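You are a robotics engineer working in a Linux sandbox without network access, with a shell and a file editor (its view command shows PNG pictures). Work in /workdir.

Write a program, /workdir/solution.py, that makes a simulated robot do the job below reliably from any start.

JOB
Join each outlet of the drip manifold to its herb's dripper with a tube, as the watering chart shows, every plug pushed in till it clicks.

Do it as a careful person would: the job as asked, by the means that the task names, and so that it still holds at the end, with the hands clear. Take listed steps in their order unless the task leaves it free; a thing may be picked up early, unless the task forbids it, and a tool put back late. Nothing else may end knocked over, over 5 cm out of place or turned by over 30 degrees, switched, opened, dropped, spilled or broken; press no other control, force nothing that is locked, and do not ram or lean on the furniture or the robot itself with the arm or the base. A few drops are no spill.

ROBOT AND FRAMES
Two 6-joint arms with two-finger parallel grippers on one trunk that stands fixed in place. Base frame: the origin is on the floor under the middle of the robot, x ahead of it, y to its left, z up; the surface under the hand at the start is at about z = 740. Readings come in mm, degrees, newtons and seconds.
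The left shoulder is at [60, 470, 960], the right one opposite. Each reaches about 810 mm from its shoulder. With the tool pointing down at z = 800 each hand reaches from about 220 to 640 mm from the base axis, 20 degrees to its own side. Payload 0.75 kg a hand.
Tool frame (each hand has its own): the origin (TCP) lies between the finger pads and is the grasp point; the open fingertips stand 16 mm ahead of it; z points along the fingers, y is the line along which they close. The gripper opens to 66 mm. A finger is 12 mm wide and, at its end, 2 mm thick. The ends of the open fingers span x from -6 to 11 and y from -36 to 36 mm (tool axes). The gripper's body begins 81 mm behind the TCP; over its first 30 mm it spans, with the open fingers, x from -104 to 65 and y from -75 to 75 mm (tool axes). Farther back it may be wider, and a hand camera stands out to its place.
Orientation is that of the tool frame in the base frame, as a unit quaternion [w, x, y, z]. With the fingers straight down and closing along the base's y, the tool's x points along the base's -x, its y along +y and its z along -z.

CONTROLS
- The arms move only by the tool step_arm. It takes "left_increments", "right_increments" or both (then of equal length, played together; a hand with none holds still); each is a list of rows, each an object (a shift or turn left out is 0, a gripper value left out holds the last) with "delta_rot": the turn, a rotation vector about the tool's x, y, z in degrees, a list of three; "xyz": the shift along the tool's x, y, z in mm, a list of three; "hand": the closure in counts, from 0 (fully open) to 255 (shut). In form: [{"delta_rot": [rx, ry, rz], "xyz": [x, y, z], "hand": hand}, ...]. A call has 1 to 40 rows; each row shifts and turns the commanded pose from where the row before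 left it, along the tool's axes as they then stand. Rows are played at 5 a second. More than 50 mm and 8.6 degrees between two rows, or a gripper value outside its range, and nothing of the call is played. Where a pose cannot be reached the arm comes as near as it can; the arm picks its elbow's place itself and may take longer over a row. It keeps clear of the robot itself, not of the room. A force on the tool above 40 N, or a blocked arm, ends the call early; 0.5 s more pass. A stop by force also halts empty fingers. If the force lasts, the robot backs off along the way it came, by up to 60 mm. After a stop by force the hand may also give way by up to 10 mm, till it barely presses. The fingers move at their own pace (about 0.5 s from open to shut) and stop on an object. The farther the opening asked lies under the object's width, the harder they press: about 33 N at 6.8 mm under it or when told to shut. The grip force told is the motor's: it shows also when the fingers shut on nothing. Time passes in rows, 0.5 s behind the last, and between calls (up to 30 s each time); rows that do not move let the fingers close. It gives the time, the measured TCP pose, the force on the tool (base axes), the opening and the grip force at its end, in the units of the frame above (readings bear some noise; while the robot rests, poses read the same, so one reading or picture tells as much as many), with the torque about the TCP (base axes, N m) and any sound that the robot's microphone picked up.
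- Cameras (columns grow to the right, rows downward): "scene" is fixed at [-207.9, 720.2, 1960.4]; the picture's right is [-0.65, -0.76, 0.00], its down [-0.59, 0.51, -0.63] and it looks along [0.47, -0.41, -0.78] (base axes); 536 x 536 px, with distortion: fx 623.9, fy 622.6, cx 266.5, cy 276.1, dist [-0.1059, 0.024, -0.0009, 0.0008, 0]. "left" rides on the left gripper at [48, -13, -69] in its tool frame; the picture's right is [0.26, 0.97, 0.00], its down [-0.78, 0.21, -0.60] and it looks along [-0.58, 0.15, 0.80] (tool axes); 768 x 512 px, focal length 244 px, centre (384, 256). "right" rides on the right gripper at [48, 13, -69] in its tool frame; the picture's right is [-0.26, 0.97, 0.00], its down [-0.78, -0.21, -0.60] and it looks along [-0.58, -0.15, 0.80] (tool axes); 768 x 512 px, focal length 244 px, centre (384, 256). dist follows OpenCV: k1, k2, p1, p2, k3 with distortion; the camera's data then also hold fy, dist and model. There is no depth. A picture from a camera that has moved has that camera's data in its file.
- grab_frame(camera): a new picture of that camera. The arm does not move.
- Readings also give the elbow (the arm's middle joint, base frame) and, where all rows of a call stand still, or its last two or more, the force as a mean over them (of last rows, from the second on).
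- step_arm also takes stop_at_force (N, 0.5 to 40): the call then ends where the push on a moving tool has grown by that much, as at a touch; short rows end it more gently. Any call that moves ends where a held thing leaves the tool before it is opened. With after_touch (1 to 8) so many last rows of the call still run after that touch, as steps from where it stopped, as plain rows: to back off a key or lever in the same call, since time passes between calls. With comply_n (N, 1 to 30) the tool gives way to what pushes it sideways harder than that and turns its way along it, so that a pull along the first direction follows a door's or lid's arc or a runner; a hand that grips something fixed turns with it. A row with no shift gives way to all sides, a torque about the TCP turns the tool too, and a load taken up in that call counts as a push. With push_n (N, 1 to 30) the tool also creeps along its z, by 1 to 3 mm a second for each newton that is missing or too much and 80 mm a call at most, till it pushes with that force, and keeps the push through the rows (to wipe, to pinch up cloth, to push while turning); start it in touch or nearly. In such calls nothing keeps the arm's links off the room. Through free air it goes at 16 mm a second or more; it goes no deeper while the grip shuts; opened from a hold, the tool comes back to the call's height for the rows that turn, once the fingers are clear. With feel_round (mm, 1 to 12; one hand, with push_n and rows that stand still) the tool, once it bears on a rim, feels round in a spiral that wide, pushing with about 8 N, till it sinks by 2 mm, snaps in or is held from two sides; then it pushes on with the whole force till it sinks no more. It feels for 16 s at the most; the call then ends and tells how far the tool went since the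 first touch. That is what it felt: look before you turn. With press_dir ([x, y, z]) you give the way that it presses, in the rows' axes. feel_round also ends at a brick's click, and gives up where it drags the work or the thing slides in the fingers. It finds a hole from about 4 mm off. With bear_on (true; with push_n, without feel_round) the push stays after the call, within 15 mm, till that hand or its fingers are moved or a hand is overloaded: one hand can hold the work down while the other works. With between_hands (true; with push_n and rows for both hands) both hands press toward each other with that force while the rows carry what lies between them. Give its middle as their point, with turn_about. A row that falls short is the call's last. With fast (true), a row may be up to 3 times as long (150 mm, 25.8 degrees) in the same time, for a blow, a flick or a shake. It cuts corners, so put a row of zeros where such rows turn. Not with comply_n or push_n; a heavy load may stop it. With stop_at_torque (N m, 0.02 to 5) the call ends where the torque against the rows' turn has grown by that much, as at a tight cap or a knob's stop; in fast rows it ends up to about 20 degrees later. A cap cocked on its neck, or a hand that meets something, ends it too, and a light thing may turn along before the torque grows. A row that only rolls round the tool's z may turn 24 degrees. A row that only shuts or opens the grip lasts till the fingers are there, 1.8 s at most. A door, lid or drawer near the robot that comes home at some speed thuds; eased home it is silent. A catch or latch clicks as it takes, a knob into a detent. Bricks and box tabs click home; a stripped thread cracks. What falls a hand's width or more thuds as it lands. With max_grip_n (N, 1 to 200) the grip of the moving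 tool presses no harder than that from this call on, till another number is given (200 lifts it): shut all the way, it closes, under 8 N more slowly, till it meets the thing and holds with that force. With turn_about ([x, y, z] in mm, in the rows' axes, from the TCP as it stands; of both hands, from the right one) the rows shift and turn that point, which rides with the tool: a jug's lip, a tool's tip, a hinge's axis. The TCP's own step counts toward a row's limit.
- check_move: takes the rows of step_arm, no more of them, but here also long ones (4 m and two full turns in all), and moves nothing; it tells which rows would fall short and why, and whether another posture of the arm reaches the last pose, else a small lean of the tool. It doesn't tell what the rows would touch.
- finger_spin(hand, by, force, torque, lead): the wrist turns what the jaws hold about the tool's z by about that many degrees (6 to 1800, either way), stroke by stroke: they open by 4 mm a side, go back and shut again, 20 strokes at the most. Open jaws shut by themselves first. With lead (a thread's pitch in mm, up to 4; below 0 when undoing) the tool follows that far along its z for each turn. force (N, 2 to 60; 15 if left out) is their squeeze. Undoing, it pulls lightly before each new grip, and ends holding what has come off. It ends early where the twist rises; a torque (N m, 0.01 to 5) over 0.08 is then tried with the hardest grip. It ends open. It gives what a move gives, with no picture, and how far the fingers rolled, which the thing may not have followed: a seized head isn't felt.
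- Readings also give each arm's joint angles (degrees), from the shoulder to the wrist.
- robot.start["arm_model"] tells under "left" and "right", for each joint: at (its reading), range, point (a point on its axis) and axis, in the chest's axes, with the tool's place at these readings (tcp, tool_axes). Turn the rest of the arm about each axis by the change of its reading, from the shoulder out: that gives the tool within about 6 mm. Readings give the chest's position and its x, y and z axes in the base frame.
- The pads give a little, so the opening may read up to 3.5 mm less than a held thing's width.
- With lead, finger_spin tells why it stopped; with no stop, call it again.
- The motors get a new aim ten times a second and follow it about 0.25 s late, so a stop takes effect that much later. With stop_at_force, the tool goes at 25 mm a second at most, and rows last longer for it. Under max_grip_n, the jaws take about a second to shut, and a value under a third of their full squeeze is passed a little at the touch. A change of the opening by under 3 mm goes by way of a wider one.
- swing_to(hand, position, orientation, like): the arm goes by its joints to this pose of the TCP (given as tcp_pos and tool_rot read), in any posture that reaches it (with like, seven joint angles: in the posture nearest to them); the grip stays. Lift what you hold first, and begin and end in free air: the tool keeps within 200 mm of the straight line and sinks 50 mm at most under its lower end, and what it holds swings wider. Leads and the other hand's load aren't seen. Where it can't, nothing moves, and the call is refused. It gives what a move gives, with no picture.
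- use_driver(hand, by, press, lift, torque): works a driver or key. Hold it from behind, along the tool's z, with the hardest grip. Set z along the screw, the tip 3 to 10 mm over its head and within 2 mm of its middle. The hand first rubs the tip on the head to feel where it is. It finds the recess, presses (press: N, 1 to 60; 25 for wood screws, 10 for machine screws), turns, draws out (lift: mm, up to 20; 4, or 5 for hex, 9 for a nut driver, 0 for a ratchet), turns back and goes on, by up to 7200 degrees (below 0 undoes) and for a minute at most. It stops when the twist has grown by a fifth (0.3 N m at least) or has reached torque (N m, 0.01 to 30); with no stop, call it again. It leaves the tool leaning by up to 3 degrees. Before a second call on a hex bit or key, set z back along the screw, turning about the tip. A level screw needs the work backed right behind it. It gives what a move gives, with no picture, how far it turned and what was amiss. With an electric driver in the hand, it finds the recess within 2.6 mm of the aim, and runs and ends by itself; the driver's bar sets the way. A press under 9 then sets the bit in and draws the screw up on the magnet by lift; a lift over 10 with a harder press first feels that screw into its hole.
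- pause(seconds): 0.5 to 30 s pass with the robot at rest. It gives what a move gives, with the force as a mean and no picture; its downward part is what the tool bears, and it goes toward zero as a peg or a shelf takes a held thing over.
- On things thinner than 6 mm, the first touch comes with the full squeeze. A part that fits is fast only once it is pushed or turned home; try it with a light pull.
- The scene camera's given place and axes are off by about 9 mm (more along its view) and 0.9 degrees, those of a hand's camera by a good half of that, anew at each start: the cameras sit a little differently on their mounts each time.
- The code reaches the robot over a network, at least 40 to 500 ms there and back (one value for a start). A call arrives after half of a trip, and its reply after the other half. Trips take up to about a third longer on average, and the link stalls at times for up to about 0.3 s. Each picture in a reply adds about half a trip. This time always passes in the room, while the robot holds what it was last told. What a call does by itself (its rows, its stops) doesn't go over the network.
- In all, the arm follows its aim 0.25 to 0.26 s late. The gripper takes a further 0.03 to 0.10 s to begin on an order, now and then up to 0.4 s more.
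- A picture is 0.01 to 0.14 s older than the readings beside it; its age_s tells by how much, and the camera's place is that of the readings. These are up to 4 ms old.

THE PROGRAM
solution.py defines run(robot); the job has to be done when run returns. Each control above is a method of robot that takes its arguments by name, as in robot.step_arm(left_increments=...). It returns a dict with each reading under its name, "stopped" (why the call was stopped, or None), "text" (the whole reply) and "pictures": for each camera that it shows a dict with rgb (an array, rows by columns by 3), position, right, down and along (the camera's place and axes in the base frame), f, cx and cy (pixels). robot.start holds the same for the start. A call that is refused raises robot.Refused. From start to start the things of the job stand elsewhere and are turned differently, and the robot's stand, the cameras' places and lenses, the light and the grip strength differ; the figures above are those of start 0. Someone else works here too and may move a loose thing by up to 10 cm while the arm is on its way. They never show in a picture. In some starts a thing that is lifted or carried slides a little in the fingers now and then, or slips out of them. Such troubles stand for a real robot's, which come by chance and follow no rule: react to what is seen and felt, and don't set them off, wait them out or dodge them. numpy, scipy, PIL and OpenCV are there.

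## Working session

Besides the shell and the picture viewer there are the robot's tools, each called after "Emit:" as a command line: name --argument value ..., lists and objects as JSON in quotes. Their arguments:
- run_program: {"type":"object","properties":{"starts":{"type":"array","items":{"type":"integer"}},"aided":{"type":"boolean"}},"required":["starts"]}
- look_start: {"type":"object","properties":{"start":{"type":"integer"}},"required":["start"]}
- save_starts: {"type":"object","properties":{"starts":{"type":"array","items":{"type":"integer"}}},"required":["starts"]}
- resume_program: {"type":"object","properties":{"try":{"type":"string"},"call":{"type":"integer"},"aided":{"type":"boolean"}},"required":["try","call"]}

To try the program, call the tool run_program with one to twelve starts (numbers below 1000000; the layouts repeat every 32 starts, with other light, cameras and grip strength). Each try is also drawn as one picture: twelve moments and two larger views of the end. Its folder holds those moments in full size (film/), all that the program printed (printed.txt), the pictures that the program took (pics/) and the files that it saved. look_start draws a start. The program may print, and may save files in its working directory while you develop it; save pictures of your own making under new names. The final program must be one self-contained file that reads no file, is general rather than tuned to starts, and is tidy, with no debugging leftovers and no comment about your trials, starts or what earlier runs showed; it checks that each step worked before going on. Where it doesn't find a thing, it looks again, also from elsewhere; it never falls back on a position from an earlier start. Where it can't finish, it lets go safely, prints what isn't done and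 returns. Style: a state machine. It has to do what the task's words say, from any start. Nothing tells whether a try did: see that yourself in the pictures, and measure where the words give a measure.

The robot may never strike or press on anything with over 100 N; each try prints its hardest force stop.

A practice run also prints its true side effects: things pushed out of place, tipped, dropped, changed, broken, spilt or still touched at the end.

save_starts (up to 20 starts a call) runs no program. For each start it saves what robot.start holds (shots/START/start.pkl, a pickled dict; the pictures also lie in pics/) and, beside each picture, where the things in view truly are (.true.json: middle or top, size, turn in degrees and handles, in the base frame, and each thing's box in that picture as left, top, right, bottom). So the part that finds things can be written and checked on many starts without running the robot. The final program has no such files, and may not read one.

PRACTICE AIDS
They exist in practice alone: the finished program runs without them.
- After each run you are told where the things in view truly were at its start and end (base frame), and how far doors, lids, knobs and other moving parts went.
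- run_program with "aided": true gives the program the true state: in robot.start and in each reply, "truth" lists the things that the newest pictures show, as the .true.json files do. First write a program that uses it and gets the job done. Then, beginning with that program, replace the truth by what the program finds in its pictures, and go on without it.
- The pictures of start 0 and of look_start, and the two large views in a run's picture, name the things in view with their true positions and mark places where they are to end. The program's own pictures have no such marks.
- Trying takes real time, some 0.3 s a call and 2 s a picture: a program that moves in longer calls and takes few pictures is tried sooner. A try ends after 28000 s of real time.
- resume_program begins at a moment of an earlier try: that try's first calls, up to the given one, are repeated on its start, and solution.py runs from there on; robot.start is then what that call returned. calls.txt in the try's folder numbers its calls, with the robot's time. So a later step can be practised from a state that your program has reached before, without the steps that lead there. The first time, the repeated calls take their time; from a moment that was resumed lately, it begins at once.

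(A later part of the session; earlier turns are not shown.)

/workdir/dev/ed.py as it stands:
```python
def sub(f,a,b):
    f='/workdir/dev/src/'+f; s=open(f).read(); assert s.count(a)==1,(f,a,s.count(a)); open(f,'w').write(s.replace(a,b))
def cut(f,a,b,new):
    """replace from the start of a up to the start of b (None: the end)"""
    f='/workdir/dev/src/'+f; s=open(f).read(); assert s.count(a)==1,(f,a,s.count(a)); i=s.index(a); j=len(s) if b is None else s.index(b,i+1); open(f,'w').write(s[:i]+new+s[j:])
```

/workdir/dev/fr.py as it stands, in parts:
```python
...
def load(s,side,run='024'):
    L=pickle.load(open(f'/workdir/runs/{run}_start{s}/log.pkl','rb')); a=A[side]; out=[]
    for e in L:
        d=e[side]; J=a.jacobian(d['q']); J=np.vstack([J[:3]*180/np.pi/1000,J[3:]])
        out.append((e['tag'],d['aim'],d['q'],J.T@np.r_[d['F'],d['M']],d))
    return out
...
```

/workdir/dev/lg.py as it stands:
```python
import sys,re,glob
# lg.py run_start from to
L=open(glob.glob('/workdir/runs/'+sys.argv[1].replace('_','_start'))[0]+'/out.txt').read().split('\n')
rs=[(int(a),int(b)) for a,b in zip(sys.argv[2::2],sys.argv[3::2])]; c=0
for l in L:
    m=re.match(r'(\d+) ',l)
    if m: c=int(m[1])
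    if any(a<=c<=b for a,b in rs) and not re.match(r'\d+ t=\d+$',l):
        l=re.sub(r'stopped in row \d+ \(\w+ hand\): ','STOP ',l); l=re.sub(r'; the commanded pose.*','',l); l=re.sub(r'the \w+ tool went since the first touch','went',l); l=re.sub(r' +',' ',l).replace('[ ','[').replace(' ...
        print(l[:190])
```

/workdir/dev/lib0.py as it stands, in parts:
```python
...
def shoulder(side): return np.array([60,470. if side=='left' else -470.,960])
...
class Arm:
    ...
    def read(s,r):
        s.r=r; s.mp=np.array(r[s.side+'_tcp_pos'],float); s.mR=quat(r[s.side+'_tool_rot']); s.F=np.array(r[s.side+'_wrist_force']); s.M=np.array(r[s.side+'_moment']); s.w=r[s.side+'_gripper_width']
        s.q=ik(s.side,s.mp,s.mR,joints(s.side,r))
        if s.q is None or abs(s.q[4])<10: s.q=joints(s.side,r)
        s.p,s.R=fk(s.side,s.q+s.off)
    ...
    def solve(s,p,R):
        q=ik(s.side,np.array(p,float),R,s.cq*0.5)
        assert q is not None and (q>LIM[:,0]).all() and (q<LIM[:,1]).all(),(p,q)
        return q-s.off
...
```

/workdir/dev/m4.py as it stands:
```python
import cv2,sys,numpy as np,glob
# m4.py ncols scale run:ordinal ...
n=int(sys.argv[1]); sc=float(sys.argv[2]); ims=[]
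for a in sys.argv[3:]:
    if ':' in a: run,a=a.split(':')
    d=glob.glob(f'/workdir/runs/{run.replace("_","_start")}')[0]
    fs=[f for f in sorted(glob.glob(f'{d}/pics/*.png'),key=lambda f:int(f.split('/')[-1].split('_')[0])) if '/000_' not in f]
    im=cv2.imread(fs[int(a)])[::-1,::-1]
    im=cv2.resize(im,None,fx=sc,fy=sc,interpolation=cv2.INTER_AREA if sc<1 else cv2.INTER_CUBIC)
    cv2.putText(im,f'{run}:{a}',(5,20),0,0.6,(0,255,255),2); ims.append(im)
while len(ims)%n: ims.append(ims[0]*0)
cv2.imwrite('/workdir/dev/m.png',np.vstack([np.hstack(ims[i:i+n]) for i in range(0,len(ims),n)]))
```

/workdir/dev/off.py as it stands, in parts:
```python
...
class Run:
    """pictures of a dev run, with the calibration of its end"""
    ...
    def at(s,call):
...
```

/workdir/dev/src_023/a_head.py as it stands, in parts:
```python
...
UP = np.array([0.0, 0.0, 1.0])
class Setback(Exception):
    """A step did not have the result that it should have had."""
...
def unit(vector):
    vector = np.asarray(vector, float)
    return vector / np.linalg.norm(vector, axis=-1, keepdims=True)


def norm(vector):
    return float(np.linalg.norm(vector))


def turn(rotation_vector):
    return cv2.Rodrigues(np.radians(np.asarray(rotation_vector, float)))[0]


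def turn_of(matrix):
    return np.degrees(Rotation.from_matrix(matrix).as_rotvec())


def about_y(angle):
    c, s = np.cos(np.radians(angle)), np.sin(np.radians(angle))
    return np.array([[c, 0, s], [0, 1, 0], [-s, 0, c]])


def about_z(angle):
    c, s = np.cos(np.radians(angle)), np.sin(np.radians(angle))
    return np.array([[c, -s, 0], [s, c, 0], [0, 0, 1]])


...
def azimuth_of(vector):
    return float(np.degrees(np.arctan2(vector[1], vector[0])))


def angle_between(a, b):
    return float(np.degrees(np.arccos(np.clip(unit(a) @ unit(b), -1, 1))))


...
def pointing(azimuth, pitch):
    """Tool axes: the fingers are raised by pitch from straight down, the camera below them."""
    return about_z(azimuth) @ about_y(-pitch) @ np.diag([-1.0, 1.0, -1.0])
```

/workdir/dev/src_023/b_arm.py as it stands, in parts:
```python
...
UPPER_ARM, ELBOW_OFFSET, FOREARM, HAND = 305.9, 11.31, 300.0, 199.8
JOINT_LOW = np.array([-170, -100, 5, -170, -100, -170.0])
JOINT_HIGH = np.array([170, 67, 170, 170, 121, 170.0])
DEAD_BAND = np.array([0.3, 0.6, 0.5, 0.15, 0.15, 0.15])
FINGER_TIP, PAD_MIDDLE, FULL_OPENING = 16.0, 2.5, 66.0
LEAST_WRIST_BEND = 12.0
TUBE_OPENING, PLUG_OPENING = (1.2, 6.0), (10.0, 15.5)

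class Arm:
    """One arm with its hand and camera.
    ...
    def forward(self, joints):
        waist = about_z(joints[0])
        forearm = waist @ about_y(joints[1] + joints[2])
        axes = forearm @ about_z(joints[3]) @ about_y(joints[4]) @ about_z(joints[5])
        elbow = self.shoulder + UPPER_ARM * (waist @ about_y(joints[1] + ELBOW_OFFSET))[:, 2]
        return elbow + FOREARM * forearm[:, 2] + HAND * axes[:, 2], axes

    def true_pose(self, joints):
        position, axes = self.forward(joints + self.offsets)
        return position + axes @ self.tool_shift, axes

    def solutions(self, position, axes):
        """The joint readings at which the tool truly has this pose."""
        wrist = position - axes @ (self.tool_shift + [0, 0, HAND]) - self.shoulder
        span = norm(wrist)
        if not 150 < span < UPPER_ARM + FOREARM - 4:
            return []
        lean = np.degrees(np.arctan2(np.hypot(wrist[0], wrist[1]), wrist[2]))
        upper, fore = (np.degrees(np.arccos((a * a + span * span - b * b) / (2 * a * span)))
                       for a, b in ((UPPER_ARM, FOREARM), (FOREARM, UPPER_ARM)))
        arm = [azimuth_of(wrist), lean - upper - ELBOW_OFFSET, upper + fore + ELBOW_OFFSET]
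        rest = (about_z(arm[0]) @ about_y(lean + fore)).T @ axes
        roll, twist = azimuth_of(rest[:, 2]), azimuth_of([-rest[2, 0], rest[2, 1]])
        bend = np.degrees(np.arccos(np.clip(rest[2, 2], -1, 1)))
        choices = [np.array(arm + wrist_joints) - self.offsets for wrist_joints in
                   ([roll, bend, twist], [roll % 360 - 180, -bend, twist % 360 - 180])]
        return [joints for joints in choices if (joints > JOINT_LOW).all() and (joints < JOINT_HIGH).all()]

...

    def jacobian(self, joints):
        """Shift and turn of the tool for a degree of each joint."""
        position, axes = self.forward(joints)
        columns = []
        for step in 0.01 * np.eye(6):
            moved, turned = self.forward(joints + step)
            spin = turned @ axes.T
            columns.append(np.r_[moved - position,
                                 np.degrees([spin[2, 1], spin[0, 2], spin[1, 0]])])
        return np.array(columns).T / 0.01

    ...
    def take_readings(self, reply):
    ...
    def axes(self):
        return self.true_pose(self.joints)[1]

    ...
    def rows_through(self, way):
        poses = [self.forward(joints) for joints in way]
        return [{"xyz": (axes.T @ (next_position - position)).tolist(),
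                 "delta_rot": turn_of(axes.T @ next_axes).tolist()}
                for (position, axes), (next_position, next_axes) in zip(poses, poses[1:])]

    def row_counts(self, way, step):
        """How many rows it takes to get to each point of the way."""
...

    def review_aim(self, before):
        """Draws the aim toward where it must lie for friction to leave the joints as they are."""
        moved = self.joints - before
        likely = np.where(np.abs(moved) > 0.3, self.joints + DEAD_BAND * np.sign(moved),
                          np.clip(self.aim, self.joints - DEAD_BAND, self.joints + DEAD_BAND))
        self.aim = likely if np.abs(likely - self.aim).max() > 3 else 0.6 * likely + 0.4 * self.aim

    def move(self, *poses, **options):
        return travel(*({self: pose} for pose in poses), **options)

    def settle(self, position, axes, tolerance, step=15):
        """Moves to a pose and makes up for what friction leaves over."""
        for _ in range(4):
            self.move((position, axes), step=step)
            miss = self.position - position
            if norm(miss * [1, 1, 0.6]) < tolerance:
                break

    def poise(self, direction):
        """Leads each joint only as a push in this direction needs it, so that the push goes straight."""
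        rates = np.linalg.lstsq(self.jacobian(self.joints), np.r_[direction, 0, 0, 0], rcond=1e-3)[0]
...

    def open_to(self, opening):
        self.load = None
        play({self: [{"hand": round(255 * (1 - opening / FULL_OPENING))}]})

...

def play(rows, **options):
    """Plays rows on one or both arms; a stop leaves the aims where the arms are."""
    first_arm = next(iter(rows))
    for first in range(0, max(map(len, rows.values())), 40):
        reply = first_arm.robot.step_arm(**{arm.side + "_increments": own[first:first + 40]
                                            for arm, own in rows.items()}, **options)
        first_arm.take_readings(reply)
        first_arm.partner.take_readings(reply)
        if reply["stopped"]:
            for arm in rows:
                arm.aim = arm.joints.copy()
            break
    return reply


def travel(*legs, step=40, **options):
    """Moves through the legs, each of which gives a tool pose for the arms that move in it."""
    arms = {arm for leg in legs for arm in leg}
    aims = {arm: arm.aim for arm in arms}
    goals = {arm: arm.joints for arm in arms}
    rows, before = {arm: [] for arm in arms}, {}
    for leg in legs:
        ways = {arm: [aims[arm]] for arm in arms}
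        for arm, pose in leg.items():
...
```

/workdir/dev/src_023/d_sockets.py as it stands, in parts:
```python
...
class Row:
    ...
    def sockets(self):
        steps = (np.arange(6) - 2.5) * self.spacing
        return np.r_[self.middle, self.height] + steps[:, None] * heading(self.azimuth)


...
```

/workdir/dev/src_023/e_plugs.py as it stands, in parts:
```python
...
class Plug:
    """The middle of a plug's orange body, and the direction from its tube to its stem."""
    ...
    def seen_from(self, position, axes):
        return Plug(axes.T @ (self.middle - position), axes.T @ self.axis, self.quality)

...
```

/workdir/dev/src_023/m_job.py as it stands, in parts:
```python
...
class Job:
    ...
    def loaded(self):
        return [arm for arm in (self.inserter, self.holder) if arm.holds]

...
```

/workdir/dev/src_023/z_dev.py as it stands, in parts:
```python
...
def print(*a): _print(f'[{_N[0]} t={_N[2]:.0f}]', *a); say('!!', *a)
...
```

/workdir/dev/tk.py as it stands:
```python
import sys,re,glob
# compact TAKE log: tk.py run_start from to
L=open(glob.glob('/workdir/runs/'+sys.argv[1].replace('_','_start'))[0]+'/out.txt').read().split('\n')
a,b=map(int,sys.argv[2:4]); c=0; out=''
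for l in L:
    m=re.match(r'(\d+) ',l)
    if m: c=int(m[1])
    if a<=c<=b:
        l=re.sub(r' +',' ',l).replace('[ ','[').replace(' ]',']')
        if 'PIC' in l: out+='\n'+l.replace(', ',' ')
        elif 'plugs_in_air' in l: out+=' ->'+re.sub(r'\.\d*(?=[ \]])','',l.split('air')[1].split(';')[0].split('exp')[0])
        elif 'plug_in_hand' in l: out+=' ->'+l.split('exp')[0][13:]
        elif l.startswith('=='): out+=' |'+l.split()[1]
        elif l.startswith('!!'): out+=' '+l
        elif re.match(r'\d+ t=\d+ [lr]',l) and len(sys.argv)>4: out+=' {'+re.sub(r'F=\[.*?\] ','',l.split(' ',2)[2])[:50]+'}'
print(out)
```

View /workdir/dev/m.png

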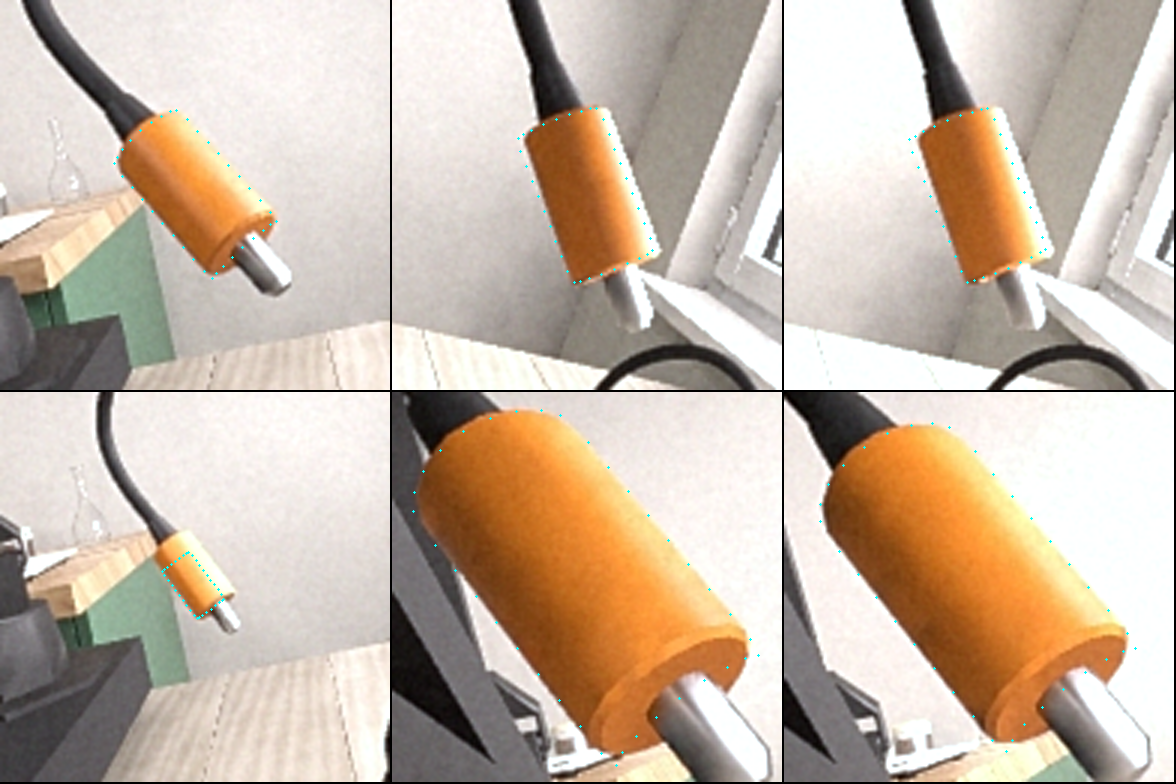

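```bash
cd /workdir/dev; time python air.py 023_start11 023_start2 023_start9 023_start8 023_start0 2>&1 | tail -50
```

```text
023_start9 74 ([343.0, -34.0, 946.0], 12) []
023_start9 75 ([343.0, -34.0, 946.0], 12) []
023_start9 76 ([345.0, -35.0, 943.0], 12) [(array([341.,   9., 924.]), 0.89), (array([342.,   8., 925.]), 0.86)]
023_start9 77 ([345.0, -35.0, 942.0], 12) []
023_start9 78 ([345.0, -35.0, 941.0], 12) []
023_start9 84 ([388.0, 12.0, 907.0], 19) [(array([390.,  33., 902.]), 0.86), (array([390.,  34., 901.]), 0.86)]
023_start9 99 ([347.0, -36.0, 969.0], 19) []
023_start9 100 ([346.0, -37.0, 969.0], 18) [(array([352.,   8., 950.]), 0.78), (array([352.,  12., 947.]), 0.75)]
023_start9 101 ([347.0, -35.0, 968.0], 18) []
023_start9 102 ([348.0, -34.0, 968.0], 19) []
023_start9 103 ([348.0, -34.0, 968.0], 19) []
023_start9 110 ([408.0, -1.0, 906.0], 39) [(array([411.,  22., 902.]), 0.72)]
023_start9 123 ([347.0, -44.0, 952.0], 13) [(array([345.,  -3., 935.]), 0.86), (array([348., -20., 944.]), 0.81)]
023_start9 124 ([347.0, -43.0, 950.0], 13) []
023_start9 125 ([348.0, -42.0, 950.0], 13) []
023_start8 76 ([407.0, 36.0, 801.0], 3) [(array([360.,  42., 973.]), 0.86), (array([361.,  42., 974.]), 0.83)]
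023_start8 77 ([407.0, 36.0, 801.0], 3) [(array([360.,  42., 973.]), 0.92), (array([360.,  42., 973.]), 0.92)]
023_start8 78 ([407.0, 36.0, 801.0], 3) [(array([360.,  42., 973.]), 0.92), (array([360.,  43., 973.]), 0.92)]
023_start8 79 ([407.0, 36.0, 801.0], 3) [(array([362.,  43., 973.]), 0.81), (array([363.,  42., 973.]), 0.78)]
023_start8 80 ([407.0, 36.0, 801.0], 3) [(array([362.,  43., 973.]), 0.86), (array([362.,  43., 973.]), 0.86)]
023_start8 84 ([401.0, 137.0, 800.0], 3) [(array([332., 159., 910.]), 0.86), (array([332., 158., 910.]), 0.86)]
023_start8 85 ([401.0, 137.0, 800.0], 3) [(array([335., 174., 914.]), 0.86), (array([335., 174., 914.]), 0.86)]
023_start8 86 ([401.0, 137.0, 800.0], 3) [(array([335., 175., 913.]), 0.86), (array([335., 175., 913.]), 0.86)]
023_start8 87 ([401.0, 137.0, 800.0], 3) [(array([336., 174., 911.]), 0.92), (array([336., 174., 911.]), 0.92)]
023_start8 88 ([401.0, 137.0, 800.0], 3) [(array([336., 173., 911.]), 0.83), (array([336., 173., 911.]), 0.78)]
023_start8 89 ([401.0, 137.0, 800.0], 3) [(array([336., 174., 910.]), 0.86), (array([336., 174., 910.]), 0.86)]
023_start8 91 ([401.0, 137.0, 800.0], 3) [(array([340., 156., 909.]), 0.86), (array([339., 155., 909.]), 0.86)]
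023_start8 92 ([401.0, 137.0, 800.0], 3) [(array([342., 172., 912.]), 0.86), (array([342., 172., 912.]), 0.86)]
023_start8 93 ([401.0, 137.0, 800.0], 3) [(array([342., 171., 912.]), 0.89), (array([342., 171., 912.]), 0.86)]
023_start8 94 ([401.0, 137.0, 800.0], 3) [(array([343., 172., 910.]), 0.83), (array([343., 172., 910.]), 0.81)]
023_start8 95 ([401.0, 137.0, 800.0], 3) [(array([343., 172., 909.]), 0.83), (array([343., 172., 909.]), 0.83)]
023_start8 97 ([401.0, 137.0, 800.0], 3) [(array([331., 169., 913.]), 0.83), (array([331., 169., 913.]), 0.81)]
023_start8 98 ([401.0, 137.0, 800.0], 3) [(array([333., 177., 914.]), 0.86), (array([333., 177., 914.]), 0.83)]
023_start8 99 ([401.0, 137.0, 800.0], 3) [(array([332., 177., 914.]), 0.86), (array([332., 177., 914.]), 0.86)]
023_start8 100 ([401.0, 137.0, 800.0], 3) [(array([334., 177., 912.]), 0.89), (array([334., 177., 912.]), 0.89)]
023_start8 101 ([401.0, 137.0, 800.0], 3) [(array([334., 175., 911.]), 0.81), (array([334., 175., 911.]), 0.81)]
023_start8 103 ([401.0, 137.0, 800.0], 3) [(array([339., 158., 909.]), 0.89), (array([340., 161., 910.]), 0.86)]
023_start8 104 ([401.0, 137.0, 800.0], 3) [(array([341., 172., 912.]), 0.83), (array([341., 175., 913.]), 0.75)]
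023_start8 105 ([401.0, 137.0, 800.0], 3) [(array([341., 174., 912.]), 0.81), (array([341., 174., 912.]), 0.81)]
023_start8 106 ([401.0, 137.0, 800.0], 3) [(array([342., 171., 910.]), 0.83), (array([342., 171., 910.]), 0.83)]
023_start8 107 ([401.0, 137.0, 800.0], 3) [(array([342., 172., 909.]), 0.86), (array([342., 172., 909.]), 0.83)]
023_start0 70 ([359.0, -72.0, 884.0], 31) []
023_start0 71 ([359.0, -72.0, 883.0], 31) [(array([362., -94., 895.]), 0.89), (array([ 361., -101.,  900.]), 0.75)]
023_start0 78 ([364.0, -74.0, 883.0], 28) []
023_start0 85 ([361.0, -74.0, 884.0], 29) []
023_start0 86 ([361.0, -74.0, 883.0], 29) [(array([364., -54., 865.]), 0.86), (array([364., -49., 863.]), 0.83)]
023_start0 87 ([361.0, -74.0, 883.0], 29) []
129 [-0.64  5.56  0.33  0.86  2.    0.04 99.7 ] [16.55 49.78  7.8   0.08  0.15  0.   14.44] minq 0.56
79 [  1.12   1.89  -0.85   0.89   2.     0.04 135.02] [ 9.13 45.4   5.81  0.09  0.19  0.01  7.57] minq 0.56
55 [  4.24   2.87  -1.76   0.89   2.     0.08 229.31] [25.3  46.48  8.25  0.09  0.33  0.04 28.78] minq 0.56
real	0m20.842s
user	0m20.038s
sys	0m0.343s
```

```bash
cd /workdir/dev; python m4.py 3 0.55 023_9:74 75 76 77 99 101 124 023_0:70 78; python tk.py 023_9 130 215
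```

```text
 |PRESENT |TAKE
134 PIC 55 right (348 -41 971 12) (265 16 1135 46) -> [352 -41 973] [-21 1 -98] q=0.89
136 PIC 56 right (347 -42 972 12) (265 16 1136 46) -> [350 -37 972] [-18 -6 -98] q=0.81
138 PIC 57 right (346 -42 972 12) (265 16 1136 46) -> [350 -36 972] [-21 -11 -97] q=0.86
140 PIC 58 right (346 -42 972 12) (265 16 1136 46) -> [352 -41 972] [-24 2 -97] q=0.81
143 PIC 59 right (358 -51 960 13) (265 16 1136 46) -> [363 -52 961] [-22 6 -97] q=0.64
145 PIC 60 right (356 -76 959 17) (265 16 1136 47) -> [361 -77 959] [-27 15 -95] q=0.61
147 PIC 61 right (335 7 956 24) (265 15 1136 46) -> 
149 PIC 62 right (344 -37 946 13) (265 15 1136 46) ->  !! TAKE: the hanging plug is not seen |RECOVER |PRESENT |TAKE
157 PIC 63 right (348 -39 952 12) (269 17 1142 46) -> [351 -29 949] [-17 -11 -98] q=0.83
159 PIC 64 right (349 -38 953 12) (269 17 1142 45) -> [352 -35 953] [-21 -6 -98] q=0.94
161 PIC 65 right (349 -38 953 12) (269 17 1143 45) -> [352 -34 953] [-19 -8 -98] q=0.92
163 PIC 66 right (349 -38 954 12) (269 17 1144 45) -> [355 -36 954] [-25 0 -97] q=0.81
166 PIC 67 right (362 -45 946 12) (269 17 1144 45) -> [367 -46 947] [-22 6 -97] q=0.64
168 PIC 68 right (360 -67 946 18) (269 17 1145 46) -> [365 -69 946] [-27 15 -95] q=0.67
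170 PIC 69 right (351 -57 946 9) (269 17 1145 45) -> [357 -57 947] [-17 2 -99] q=0.89
172 PIC 70 right (346 -38 947 12) (269 17 1146 45) -> [352 -37 947] [-24 0 -97] q=0.92 !! TAKE: the plug does not come between the fingers |RECOVER |PRESENT |TAKE
179 PIC 71 right (343 -35 946 12) (267 19 1145 46) -> [339 12 927] [-18 15 -97] q=0.92
181 PIC 72 right (343 -34 946 12) (267 19 1145 46) -> 
183 PIC 73 right (343 -34 946 12) (267 19 1145 46) -> [347 -32 946] [-20 2 -98] q=0.97
185 PIC 74 right (343 -34 946 12) (267 20 1145 46) -> 
187 PIC 75 right (343 -34 946 12) (266 20 1145 46) ->  !! TAKE: the hanging plug is not seen |RECOVER |PRESENT |TAKE
195 PIC 76 right (345 -35 943 12) (268 19 1142 46) -> [341 9 924] [-16 10 -98] q=0.89
197 PIC 77 right (345 -35 942 12) (268 19 1141 46) -> [349 -32 942] [-20 4 -98] q=0.97
199 PIC 78 right (345 -35 941 12) (268 19 1141 46) -> [349 -32 942] [-20 4 -98] q=0.97
201 PIC 79 right (346 -35 941 12) (269 19 1141 46) -> [352 -35 941] [-22 6 -97] q=0.92
204 PIC 80 right (346 -33 940 12) (269 19 1140 46) -> [352 -33 940] [-22 5 -97] q=0.83
206 PIC 81 right (345 -31 940 13) (269 19 1140 46) -> [5.6 0.1 11.6] pitch 49 q=0.75  |CARRY |INSERT
208 PIC 82 right (541 -11 888 2) (458 65 1079 46) -> [5.5 0. 12.6] pitch 48 q=0.64 
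210 PIC 83 right (559 15 861 2) (458 65 1079 46) -> [5.5 -0.1 13.2] pitch 48 q=0.69 
```

View /workdir/dev/m.png

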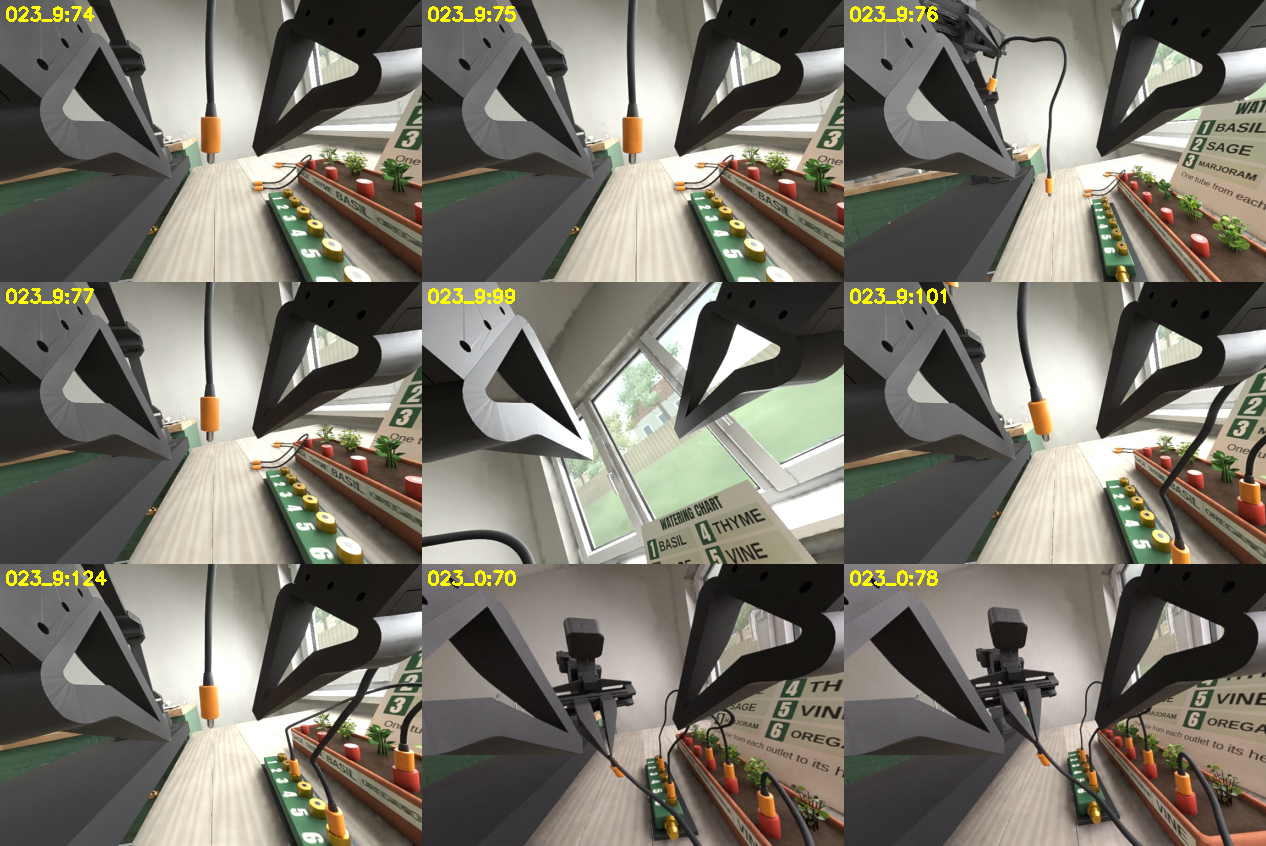

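```bash
cd /workdir/dev; grep -n "PIC 9[6-9]\|PIC 10[01]" ../runs/023_start9/out.txt | cut -c1-100; python lg.py 023_9 278 292
```

```text
417:275 PIC 96 left
423:277 PIC 97 left
427:279 PIC 98 left
441:288 PIC 99 right (347, -36, 969, 19) (273, 26, 1140, 46)
444:290 PIC 100 right (346, -37, 969, 18) (273, 26, 1141, 46)
447:292 PIC 101 right (347, -35, 968, 18) (273, 25, 1141, 46)
278 t=454 l2 [493 256 783] F=[-4 2 1] w=65.9
279 PIC 98 left
 plan_pick [454.1 270.9 746.2] [-96 29 2] q=0.72 -> [507. 252.4 741.2] tail 56.0 open 24.0 cost 1.6 z [19. -8. -98.]
 plan_pick [464.8 307.4 746.6] [-96 28 1] q=0.94 -> [519.1 294. 741.8] tail 56.0 open 24.0 cost 0.7 z [21. -1. -98.]
280 t=456 l1 [496 256 783] F=[-1 0 1] w=23.8
281 t=458 l1 [496 254 769] F=[-4 2 1] w=23.8
 settled [1. -0.3 -0.2]
282 t=460 l8 [498 253 756] F=[-4 2 4] w=23.8 STOP the force on the tool changed by as much as was asked
283 t=461 l1 [499 255 756] F=[-2 1 0] w=3.6
284 t=466 l17 [319 258 1166] F=[0 1 -2] w=3.6
== PRESENT call 284 outlet 2 real 1340
285 t=469 l9 [300 3 1187] F=[-1 6 -4] w=3.6
== TAKE call 285 outlet 2 real 1351
286 t=470 r1 [338 -254 1029] F=[0 -1 -1] w=65.9
287 t=474 r40 [435 -146 1179] F=[2 3 1] w=65.9 right hand out of reach, approached as far as the arm can: row 16 (row 16: the arm can't take that pose from this posture; short by 12.0 mm and
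288 PIC 99 right (347, -36, 969, 19) (273, 26, 1140, 46)
 plugs_in_air exp [354.1 -34.4 975. ] [0 0 -100] q=1.00
289 t=478 r12 [329 -162 1044] F=[-3 -2 -1] w=65.9
290 PIC 100 right (346, -37, 969, 18) (273, 26, 1141, 46)
 plugs_in_air [351.8 8. 949.8] [2 1 -100] q=0.78; [352. 12.1 947.3] [4 16 -99] q=0.75 exp [354.1 -34.4 975. ] [0 0 -100] q=1.00
291 t=481 r7 [352 -43 952] F=[-4 -3 1] w=65.9
292 PIC 101 right (347, -35, 968, 18) (273, 25, 1141, 46)
 plugs_in_air [350.9 -33.3 969.1] [2 19 -98] q=0.75; [350.9 -33.3 969.1] [2 19 -98] q=0.75 exp [351.8 8. 949.8] [1 1 -100] q=1.00
```

```bash
cd /workdir/dev; python - <<'E'
import json,glob,pickle,numpy as np
d=json.load(open(glob.glob('/workdir/shots/0/**/*scene*.true.json',recursive=True)[0]))
print(type(d), d.keys() if isinstance(d,dict) else len(d))
T=d['things'] if isinstance(d,dict) and 'things' in d else d
seen=set()
for t in T:
    if t['name'] not in seen or 'tube'==t['name']: print({k:v for k,v in t.items() if k!='box'}); seen.add(t['name'])
E
cat > a2.py <<'E'
exec(open('off.py').read())
for s in (0,1,2,3,5,6,7,8,9,10,11,12):
    R=Run(f'023_start{s}'); j=R.job
    print(s,j.outlets.middle,round(j.outlets.azimuth),j.drippers.middle,round(j.drippers.azimuth),[(d,o,round(norm((j.outlets.sockets()[o]-j.drippers.sockets()[d])[:2]))) for o,d in sorted(j.links.items(),key=lambda x:x[1])],np.round(j.chart_stand))
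E
python a2.py
```

```text
<class 'dict'> dict_keys(['time_s', 'things'])
{'name': 'drip tube', 'centre': [558.0, 322.0, 743.0], 'corners': [[476.0, 274.0, 747.0], [481.0, 272.0, 746.0], [632.0, 343.0, 742.0], [618.0, 367.0, 742.0]], 'top_z': 747.0}
{'name': 'tube plug', 'centre': [476.0, 317.0, 747.0], 'size': [14.0, 14.0, 42.0], 'yaw': -117.0, 'tilt': 90, 'foot_top_z': [740.0, 754.0]}
0 [440.52  61.93] -90 [550.43  69.96] -93 [(0, 1, 182), (1, 3, 176), (2, 0, 119), (3, 5, 122), (4, 2, 156), (5, 4, 157)] [669. 294.   5.   3.]
1 [429.22  93.71] -100 [536.36  98.52] -92 [(0, 1, 169), (1, 3, 172), (2, 0, 103), (3, 5, 132), (4, 2, 157), (5, 4, 167)] [660. 140.   1.   7.]
2 [419.18  97.35] -91 [525.91  82.76] -91 [(0, 1, 157), (1, 3, 154), (2, 0, 124), (3, 5, 113), (4, 2, 175), (5, 4, 178)] [674. 188.  -1.   3.]
3 [419.28  82.46] -94 [540.83  92.32] -89 [(0, 1, 181), (1, 3, 181), (2, 0, 122), (3, 5, 141), (4, 2, 168), (5, 4, 174)] [686. 258.  -4.   2.]
5 [428.93 154.16] -87 [511.11 122.64] -92 [(0, 1, 132), (1, 3, 126), (2, 0, 119), (3, 5, 79), (4, 2, 176), (5, 4, 177)] [626. 187.   2.   6.]
6 [433.88  94.63] -86 [511.13  85.76] -90 [(0, 1, 145), (1, 3, 139), (2, 0, 101), (3, 5, 82), (4, 2, 155), (5, 4, 156)] [677. 225.  -1.   4.]
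7 [400.81  68.52] -85 [508.83  59.69] -91 [(0, 1, 168), (1, 3, 159), (2, 0, 130), (3, 5, 107), (4, 2, 171), (5, 4, 170)] [645. 172.  -2.   4.]
8 [405.41 117.13] -87 [530.85 122.11] -85 [(0, 1, 175), (1, 3, 174), (2, 0, 134), (3, 5, 135), (4, 2, 180), (5, 4, 185)] [695. 284.  -7.   5.]
9 [472.84  73.04] -99 [576.21  55.34] -95 [(0, 1, 158), (1, 3, 158), (2, 0, 114), (3, 5, 117), (4, 2, 168), (5, 4, 174)] [744. 214.  -4.   2.]
10 [410.    94.52] -99 [522.39  86.97] -90 [(0, 1, 160), (1, 3, 164), (2, 0, 113), (3, 5, 133), (4, 2, 172), (5, 4, 183)] [642. 177.   7.   3.]
11 [402.24  81.35] -98 [524.37  76.24] -93 [(0, 1, 175), (1, 3, 176), (2, 0, 124), (3, 5, 139), (4, 2, 174), (5, 4, 181)] [683. 225.   3.   4.]
12 [444.73  73.37] -90 [538.79  72.33] -87 [(0, 1, 152), (1, 3, 152), (2, 0, 105), (3, 5, 107), (4, 2, 161), (5, 4, 167)] [653. 313.   2.   6.]
```

```bash
cd /workdir; cat > dev/probe4.py <<'E'


def run(robot):
    L, R = Arm(robot, "left"), Arm(robot, "right"); L.partner, R.partner = R, L
    travel({L: (np.array([340., 400, 1030]), pointing(-15, 15)), R: (np.array([340., -150, 1030]), pointing(25, 30))})
    out = open('out.txt', 'w')
    for az, pitch, z, y in product((0, 30), (30, 60, 90), (880, 970, 1060), (-40,)):
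        line = f'az {az} pitch {pitch} z {z} y {y}: '
        for x in (340, 300, 260, 220, 180):
            p, a = np.array([x, y, z], float), pointing(az, pitch)
            p0, a0 = R.forward(R.aim)
            r = robot.check_move(right_increments=[{"xyz": (a0.T @ (p - p0)).tolist(), "delta_rot": turn_of(a0.T @ a).tolist()}])
            t = r['text']
            if x == 340 and z == 880 and az == 0: print(t[:400])
            if 'body' in t or 'short' in t or "can't" in t:
                line += f'x {x} wrist {np.round(p - 200 * a[:, 2])} ' + t[:160].replace('\n', ' '); break
        out.write(line + '\n')
    out.close()
E
cat dev/src/a_head.py dev/src/b_arm.py dev/src/c_picture.py dev/probe4.py > solution.py
```

```text
(no output)
```

Emit:
run_program --starts '[0]' --aided true

```text
start 0: the program ran to its end; ended at 23 s after 87 calls; force stops 0; side effects: none; picture: runs/028_start0/film.png
truly, at the start (base frame, mm): drip tube middle [558.0, 322.0, 743.0]; tube plug middle [476.0, 317.0, 747.0], turned -117.0 degrees; tube plug middle [459.0, 283.0, 747.0], turned -117.0 degrees; drip tube middle [441.0, 471.0, 743.0]; tube plug middle [332.0, 452.0, 747.0], turned -57.0 degrees; tube plug middle [352.0, 420.0, 747.0], turned -57.0 degrees; drip tube middle [617.0, 572.0, 743.0]; tube plug middle [512.0, 543.0, 747.0], turned -64.0 degrees; tube plug middle [528.0, 509.0, 747.0], turned -64.0 degrees; drip tube middle [470.0, -190.0, 743.0]; tube plug middle [391.0, -111.0, 747.0], turned -124.0 degrees; tube plug middle [362.0, -163.0, 747.0], turned -116.0 degrees; drip tube middle [465.0, -244.0, 745.0]; tube plug middle [357.0, -236.0, 747.0], turned -85.0 degrees; tube plug middle [359.0, -277.0, 747.0], turned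 -80.0 degrees; drip tube middle [426.0, -341.0, 743.0]
truly, at the end (base frame, mm): drip tube middle [558.0, 322.0, 743.0]; tube plug middle [476.0, 317.0, 747.0], turned -117.0 degrees; tube plug middle [459.0, 283.0, 747.0], turned -117.0 degrees; drip tube middle [441.0, 471.0, 743.0]; tube plug middle [332.0, 452.0, 747.0], turned -57.0 degrees; tube plug middle [352.0, 420.0, 747.0], turned -57.0 degrees; drip tube middle [617.0, 572.0, 743.0]; tube plug middle [512.0, 543.0, 747.0], turned -64.0 degrees; tube plug middle [528.0, 509.0, 747.0], turned -64.0 degrees; drip tube middle [470.0, -190.0, 743.0]; tube plug middle [391.0, -111.0, 747.0], turned -124.0 degrees; tube plug middle [362.0, -163.0, 747.0], turned -116.0 degrees; drip tube middle [465.0, -244.0, 745.0]; tube plug middle [357.0, -236.0, 747.0], turned -85.0 degrees; tube plug middle [359.0, -277.0, 747.0], turned -80.0 degrees; drip tube middle [426.0, -341.0, 743.0]
every row is in reach
every row is in reach
every row is in reach
```

```bash
cd /workdir; cat runs/028_start0/out.txt; cp start0/pics/000_scene.png dev/m.png
```

```text
az 0 pitch 30 z 880 y -40: 
az 0 pitch 30 z 970 y -40: 
az 0 pitch 30 z 1060 y -40: 
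az 0 pitch 60 z 880 y -40: 
az 0 pitch 60 z 970 y -40: 
az 0 pitch 60 z 1060 y -40: 
az 0 pitch 90 z 880 y -40: x 260 wrist [ 60. -40. 880.] right hand would fall short: row 1 (row 1: the arm would meet the robot's body; short by 6.0 mm and 2.0 degrees; no clear posture reaches the last pose from her
az 0 pitch 90 z 970 y -40: 
az 0 pitch 90 z 1060 y -40: 
az 30 pitch 30 z 880 y -40: 
az 30 pitch 30 z 970 y -40: 
az 30 pitch 30 z 1060 y -40: 
az 30 pitch 60 z 880 y -40: 
az 30 pitch 60 z 970 y -40: 
az 30 pitch 60 z 1060 y -40: 
az 30 pitch 90 z 880 y -40: x 260 wrist [  87. -140.  880.] right hand would fall short: row 1 (row 1: the arm would meet the robot's body; short by 5.0 mm and 1.0 degrees; no clear posture reaches the last pose from her
az 30 pitch 90 z 970 y -40: 
az 30 pitch 90 z 1060 y -40: 
```

View /workdir/dev/m.png

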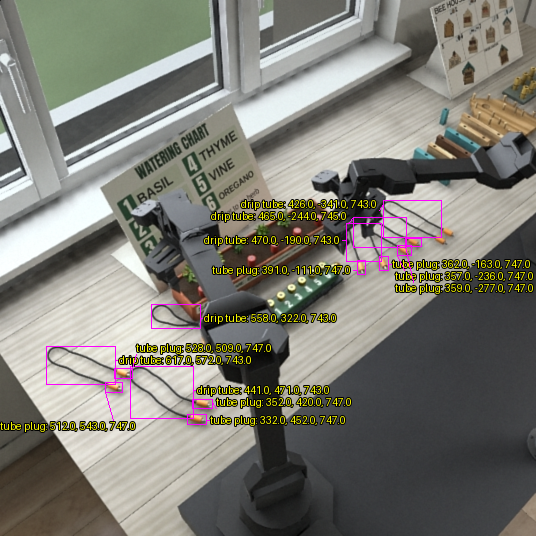

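```bash
cd /workdir/dev; cat > a3.py <<'E'
exec(open('off.py').read())
import re
for s in (0,1,2,3,5,6,7,8,9,10,11,12):
    R=Run(f'023_start{s}'); L=open(R.dir+'/out.txt').read().split('\n'); last=None
    for k,l in enumerate(L):
        m=re.match(r'== TAKE call (\d+)',l)
        if m:
            j=R.at(int(m[1]))
            if not j.plugged or last==j.outlet: continue
            last=j.outlet; g=j.loaded[0]
            mm=[x for x in L[k:k+25] if x.startswith('    merged')]
            if not mm: continue
            v=re.findall(r"\[([^][]*)\]",mm[min(2,len(mm)-1)]); p=Plug(np.fromstring(v[0],sep=' '),unit(np.fromstring(v[1],sep=' ')))
            q=p.seen_from(*g.pose); hp=90+np.degrees(np.arcsin(g.axes[2,2]))
            print(s,g.side[0],j.links[j.outlet],'load',g.load.middle.round(),round(g.load.pitch),'hand',round(hp),'seen',q.middle.round(),round(q.pitch),'side',round(np.degrees(np.arcsin(q.axis[1]))),'tilt',round(angle_between(p.axis,-UP)))
E
python a3.py
```

```text
0 l 3 load [ 54. -12.  10.] 89 hand 72 seen [56.  5. 16.] 87 side 9 tilt 18
0 l 4 load [60. -1. 10.] 91 hand 72 seen [60. -2. 11.] 94 side -3 tilt 22
0 l 5 load [28. 30. -3.] 131 hand 46 seen [55. 19. 13.] 85 side 16 tilt 41
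1 l 3 load [58.  3. 11.] 89 hand 73 seen [60. -4.  9.] 94 side -8 tilt 22
2 l 3 load [57. 12. 10.] 90 hand 72 seen [59. 11. 18.] 78 side 10 tilt 12
2 l 4 load [ 55. -22.  10.] 91 hand 73 seen [58. 12. 25.] 73 side 17 tilt 17
2 l 5 load [62. -4. 10.] 91 hand 72 seen [64.  1. 12.] 87 side -6 tilt 16
2 r 2 load [58.  1. 10.] 90 hand 72 seen [61.  1. 13.] 88 side 6 tilt 17
2 r 1 load [58. -6.  9.] 90 hand 72 seen [62. -0. 12.] 93 side 1 tilt 22
3 l 3 load [49. 24.  9.] 90 hand 70 seen [57. 15. 18.] 67 side 24 tilt 25
3 l 4 load [59.  2. 10.] 90 hand 73 seen [61. -4.  9.] 93 side -2 tilt 21
3 l 5 load [56. -4. 10.] 89 hand 73 seen [57. -4. 10.] 88 side -5 tilt 16
3 r 2 load [58. -3. 11.] 89 hand 72 seen [63. -0. 13.] 93 side 5 tilt 21
3 r 1 load [58. -1. 11.] 90 hand 73 seen [62. -2. 10.] 94 side 1 tilt 22
3 r 0 load [ 52. -12.  -1.] 105 hand 59 seen [55. -8. 10.] 88 side -3 tilt 29
5 l 3 load [58. -3. 13.] 89 hand 74 seen [58.  2. 13.] 87 side -4 tilt 14
5 l 5 load [58.  3. 12.] 90 hand 74 seen [58.  1. 10.] 94 side -1 tilt 20
5 r 2 load [59.  1. 11.] 90 hand 74 seen [64.  2. 13.] 87 side 4 tilt 14
5 r 1 load [58. -1. 11.] 90 hand 73 seen [63.  1. 14.] 92 side -1 tilt 19
7 l 3 load [57. 16. 10.] 90 hand 71 seen [ 61. -11.  12.] 95 side -20 tilt 31
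8 l 3 load [58. -4. 16.] 90 hand 78 seen [59.  1. 21.] 86 side -3 tilt 9
8 l 4 load [57. -2. 17.] 89 hand 79 seen [57.  1. 21.] 88 side -2 tilt 9
8 l 5 load [57. -2. 18.] 89 hand 80 seen [60.  1. 18.] 94 side 0 tilt 14
8 r 2 load [56.  1. 11.] 90 hand 73 seen [60. -0. 14.] 96 side 1 tilt 23
9 l 3 load [59. -4.  8.] 91 hand 70 seen [64. -5.  9.] 88 side -5 tilt 18
9 l 4 load [57. -5. -2.] 103 hand 61 seen [65.  2. -2.] 93 side -10 tilt 33
9 l 5 load [47.  1. 11.] 89 hand 74 seen [49. -4.  8.] 96 side 1 tilt 22
10 l 3 load [57.  0. 12.] 89 hand 74 seen [58.  6. 12.] 83 side 3 tilt 10
10 l 4 load [60.  3. 11.] 90 hand 73 seen [61.  2.  6.] 94 side -2 tilt 22
10 l 5 load [56.  3. 13.] 89 hand 75 seen [58.  2.  6.] 94 side -1 tilt 19
10 r 2 load [58.  0. 10.] 90 hand 72 seen [63.  0. 10.] 89 side 4 tilt 17
10 r 1 load [ 56.  -5. -10.] 114 hand 53 seen [ 65.  -3. -10.] 92 side 14 tilt 42
11 l 3 load [58.  1. 12.] 89 hand 74 seen [60. -1. 10.] 94 side -3 tilt 20
11 l 4 load [57. -1. 11.] 90 hand 73 seen [59. -0. 10.] 94 side -1 tilt 21
12 l 3 load [59. -3. 10.] 90 hand 72 seen [62. -2. 14.] 87 side -4 tilt 15
12 l 4 load [59. -4. 10.] 90 hand 72 seen [63. -3. 14.] 89 side -5 tilt 17
```

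```bash
cd /workdir/dev; cat > e2.py <<'E'
exec(open('ed.py').read())
f='b_arm.py'
cut(f,'JOINT_LOW =','FINGER_TIP, PAD','''JOINT_LOW = np.array([-170, -100, 5, -165, 5, -167.0])
JOINT_HIGH = np.array([170, 67, 170, 165, 119, 167.0])
DEAD_BAND = np.array([0.27, 0.66, 0.38, 0.15, 0.15, 0.15])
''')
sub(f,'LEAST_WRIST_BEND = 12.0\n','LEAST_WRIST_BEND, MOST_WRIST_ROLL = 14.0, 145.0\n')
cut(f,'    def solutions(self','    def jacobian','''    def solution(self, position, axes):
        """The joint readings at which the tool truly has this pose, or None.

        The wrist is always bent the same way, since the arm cannot be led through its straight posture.
        """
        wrist = position - axes @ (self.tool_shift + [0, 0, HAND]) - self.shoulder
        span = norm(wrist)
        if not 150 < span < UPPER_ARM + FOREARM - 4:
            return None
        lean = np.degrees(np.arctan2(np.hypot(wrist[0], wrist[1]), wrist[2]))
        upper, fore = (np.degrees(np.arccos((a * a + span * span - b * b) / (2 * a * span)))
                       for a, b in ((UPPER_ARM, FOREARM), (FOREARM, UPPER_ARM)))
        rest = (about_z(azimuth_of(wrist)) @ about_y(lean + fore)).T @ axes
        joints = np.array([azimuth_of(wrist), lean - upper - ELBOW_OFFSET, upper + fore + ELBOW_OFFSET,
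                           azimuth_of(rest[:, 2]), angle_between(rest[:, 2], UP),
                           azimuth_of([-rest[2, 0], rest[2, 1]])]) - self.offsets
        return joints if (joints > JOINT_LOW).all() and (joints < JOINT_HIGH).all() else None

    def reaches(self, position, axes):
        return self.solution(position, axes) is not None

    def reaches_easily(self, position, axes):
        """Whether the wrist also has room to move on from this pose."""
        joints = self.solution(position, axes)
        return joints is not None and joints[4] > LEAST_WRIST_BEND and abs(joints[3]) < MOST_WRIST_ROLL

    def eased(self, position, axes):
        """The nearest pose in easy reach: with the fingers lowered or raised, or nearer the shoulder."""
        level, inward = unit(np.cross(UP, position - self.shoulder)), unit(self.shoulder - position)
        for dip, back in sorted(product((0, 8, 16, 24, 32, 45, -10, -20), range(0, 121, 15)),
                                key=lambda change: abs(change[0]) + change[1]):
            pose = position + back * inward, turn(dip * level) @ axes
            if self.reaches_easily(*pose):
                return pose
        raise Setback(f"the {self.side} arm does not get near {np.round(position)}")

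    def route(self, start, position, axes):
        """Joint readings that lead to this pose: the wrist turns evenly, the tool's point goes straight."""
        goal, first = self.solution(position, axes), self.true_pose(start)[0]
        if goal is None:
            raise Setback(f"the {self.side} arm does not reach {np.round(position)}")
        count = int(max(norm(position - first) / 70, np.abs(goal - start).max() / 25)) + 1
        way = []
        for share in np.arange(1, count) / count:
            joints = start + share * (goal - start)
            for _ in range(3):
                rates = self.jacobian(joints)[:3, :3]
                miss = first + share * (position - first) - self.true_pose(joints)[0]
                joints[:3] += np.linalg.solve(rates.T @ rates + 0.3 * np.eye(3), rates.T @ miss)
            way.append(np.clip(joints, JOINT_LOW, JOINT_HIGH))
        return way + [goal]

''')
cut(f,'    def review_aim','    def open_to','''    def move(self, *poses, **options):
        return travel(*({self: pose} for pose in poses), **options)

    def settle(self, position, axes, tolerance, step=15):
        """Moves to a pose and makes up for what friction leaves over; gives the miss that remains."""
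        for _ in range(4):
            self.move((position, axes), step=step)
            miss = norm((self.position - position) * [1, 1, 0.6])
            if miss < tolerance:
                break
        return miss

''')
cut(f,'def play(rows','def travel','''def play(rows, **options):
    """Plays rows on one or both arms; a stop or a push leaves the aims where the arms are."""
    first_arm = next(iter(rows))
    for first in range(0, max(map(len, rows.values())), 40):
        reply = first_arm.robot.step_arm(**{arm.side + "_increments": own[first:first + 40]
                                            for arm, own in rows.items()}, **options)
        first_arm.take_readings(reply)
        first_arm.partner.take_readings(reply)
        if reply["stopped"] or "push_n" in options:
            for arm in rows:
                arm.aim = arm.joints.copy()
            break
    return reply


''')
cut(f,'def travel',None,'''def travel(*legs, step=40, touching=False, **options):
    """Moves through the legs, each of which gives a tool pose for the arms that move in it.

    Each joint is aimed beyond its goal by what friction holds it back. What it misses all the
    same corrects the aim, unless the hand is meant to end up touching something.
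    """
    arms = {arm for leg in legs for arm in leg}
    aims = {arm: arm.aim for arm in arms}
    goals = {arm: arm.joints for arm in arms}
    gains = {arm: np.zeros(6) for arm in arms}
    rows = {arm: [] for arm in arms}
    for leg in legs:
        ways = {arm: [aims[arm]] for arm in arms}
        for arm, pose in leg.items():
            for joints in arm.route(goals[arm], *pose):
                goals[arm], change = joints, joints - goals[arm]
                aims[arm] = np.where(np.abs(change) > 0.1, joints + DEAD_BAND * np.sign(change), aims[arm])
                gains[arm] = np.maximum(gains[arm], np.interp(np.abs(change), (0.1, 0.11, 5), (0, 0.7, 1)))
                ways[arm].append(aims[arm])
        counts = {arm: arm.row_counts(ways[arm], step) for arm in arms}
        total = int(max(own[-1] for own in counts.values())) + 1
        for arm in arms:
            moments = np.linspace(0, counts[arm][-1], total + 1)
            rows[arm] += arm.rows_through(np.transpose([np.interp(moments, counts[arm], joint)
                                                        for joint in np.transpose(ways[arm])]))
    for arm in arms:
        arm.aim = aims[arm]
    reply = play(rows, **options)
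    if reply["stopped"] and not touching:
        raise Setback(f"a move was stopped: {reply['stopped']}")
    if not touching:
        for arm in arms:
            arm.aim = arm.aim + gains[arm] * (arm.joints - goals[arm])
    return reply


''')
E
python e2.py; cat probe3.py | head -60; ls ../runs/026_start*/ | head -20
```

```text
import pickle
def run(robot):
    L, R = Arm(robot, 'left'), Arm(robot, 'right'); L.partner, R.partner = R, L
    rng = np.random.default_rng(1); log = []
    def rec(r, tag):
        log.append(dict(tag=tag, t=r['time'], stopped=r.get('stopped'), **{a.side: dict(aim=a.aim.copy(), q=a.joints.copy(), F=r[a.side + '_wrist_force'], M=r[a.side + '_moment'], text=r.get('text'), keys={k: v for k, v in r.items() if k.startswith(a.side)}) for a in (L, R)}))
    rec(robot.start, 'start')
    def go(goals, tag, still=0):
        n = int(max(a.row_counts([a.aim, g], 30)[-1] for a, g in goals.items())) + 1
        rows = {a: a.rows_through(np.linspace(a.aim, g, n + 1)) + [{}] * still for a, g in goals.items()}
        for a, g in goals.items(): a.aim = g
        rec(play(rows), tag)
    play({a: [{'hand': 255}] for a in (L, R)})
    for pitch, az in ((40, 0), (35, 50)):
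      def to(x, y, z, tag, still=3):
        go({a: a.route(a.joints, np.array([335. + x, y0 + y * a.sign, z]), pointing(-az * a.sign, pitch))[-1] for a, y0 in ((L, 250), (R, -110))}, tag, still)
      to(0, 0, 850, 'up', 0); to(0, 0, 780, 'up', 0); to(0, 0, 768, 'free')
      for x, y, z in [(0, 0, 762), (0, 0, 758), (0, 0, 755), (0, 0, 752), (0, 0, 750), (-2, 0, 749), (-4, 0, 748), (-6, 0, 747), (-8, 0, 746), (-8, 2, 746), (-8, 4, 746), (-8, 6, 746), (-10, 6, 744), (-7, 6, 746), (-7, 3, 747), (-4, 3, 750), (-2, 2, 755), (0, 0, 768)]:
        to(x, y, z, f'{x},{y},{z}')
      to(0, 0, 850, 'up', 0)
    pickle.dump(log, open('log.pkl', 'wb'))
calls.txt
film
film.png
log.pkl
pics
printed.txt
solution.py
```

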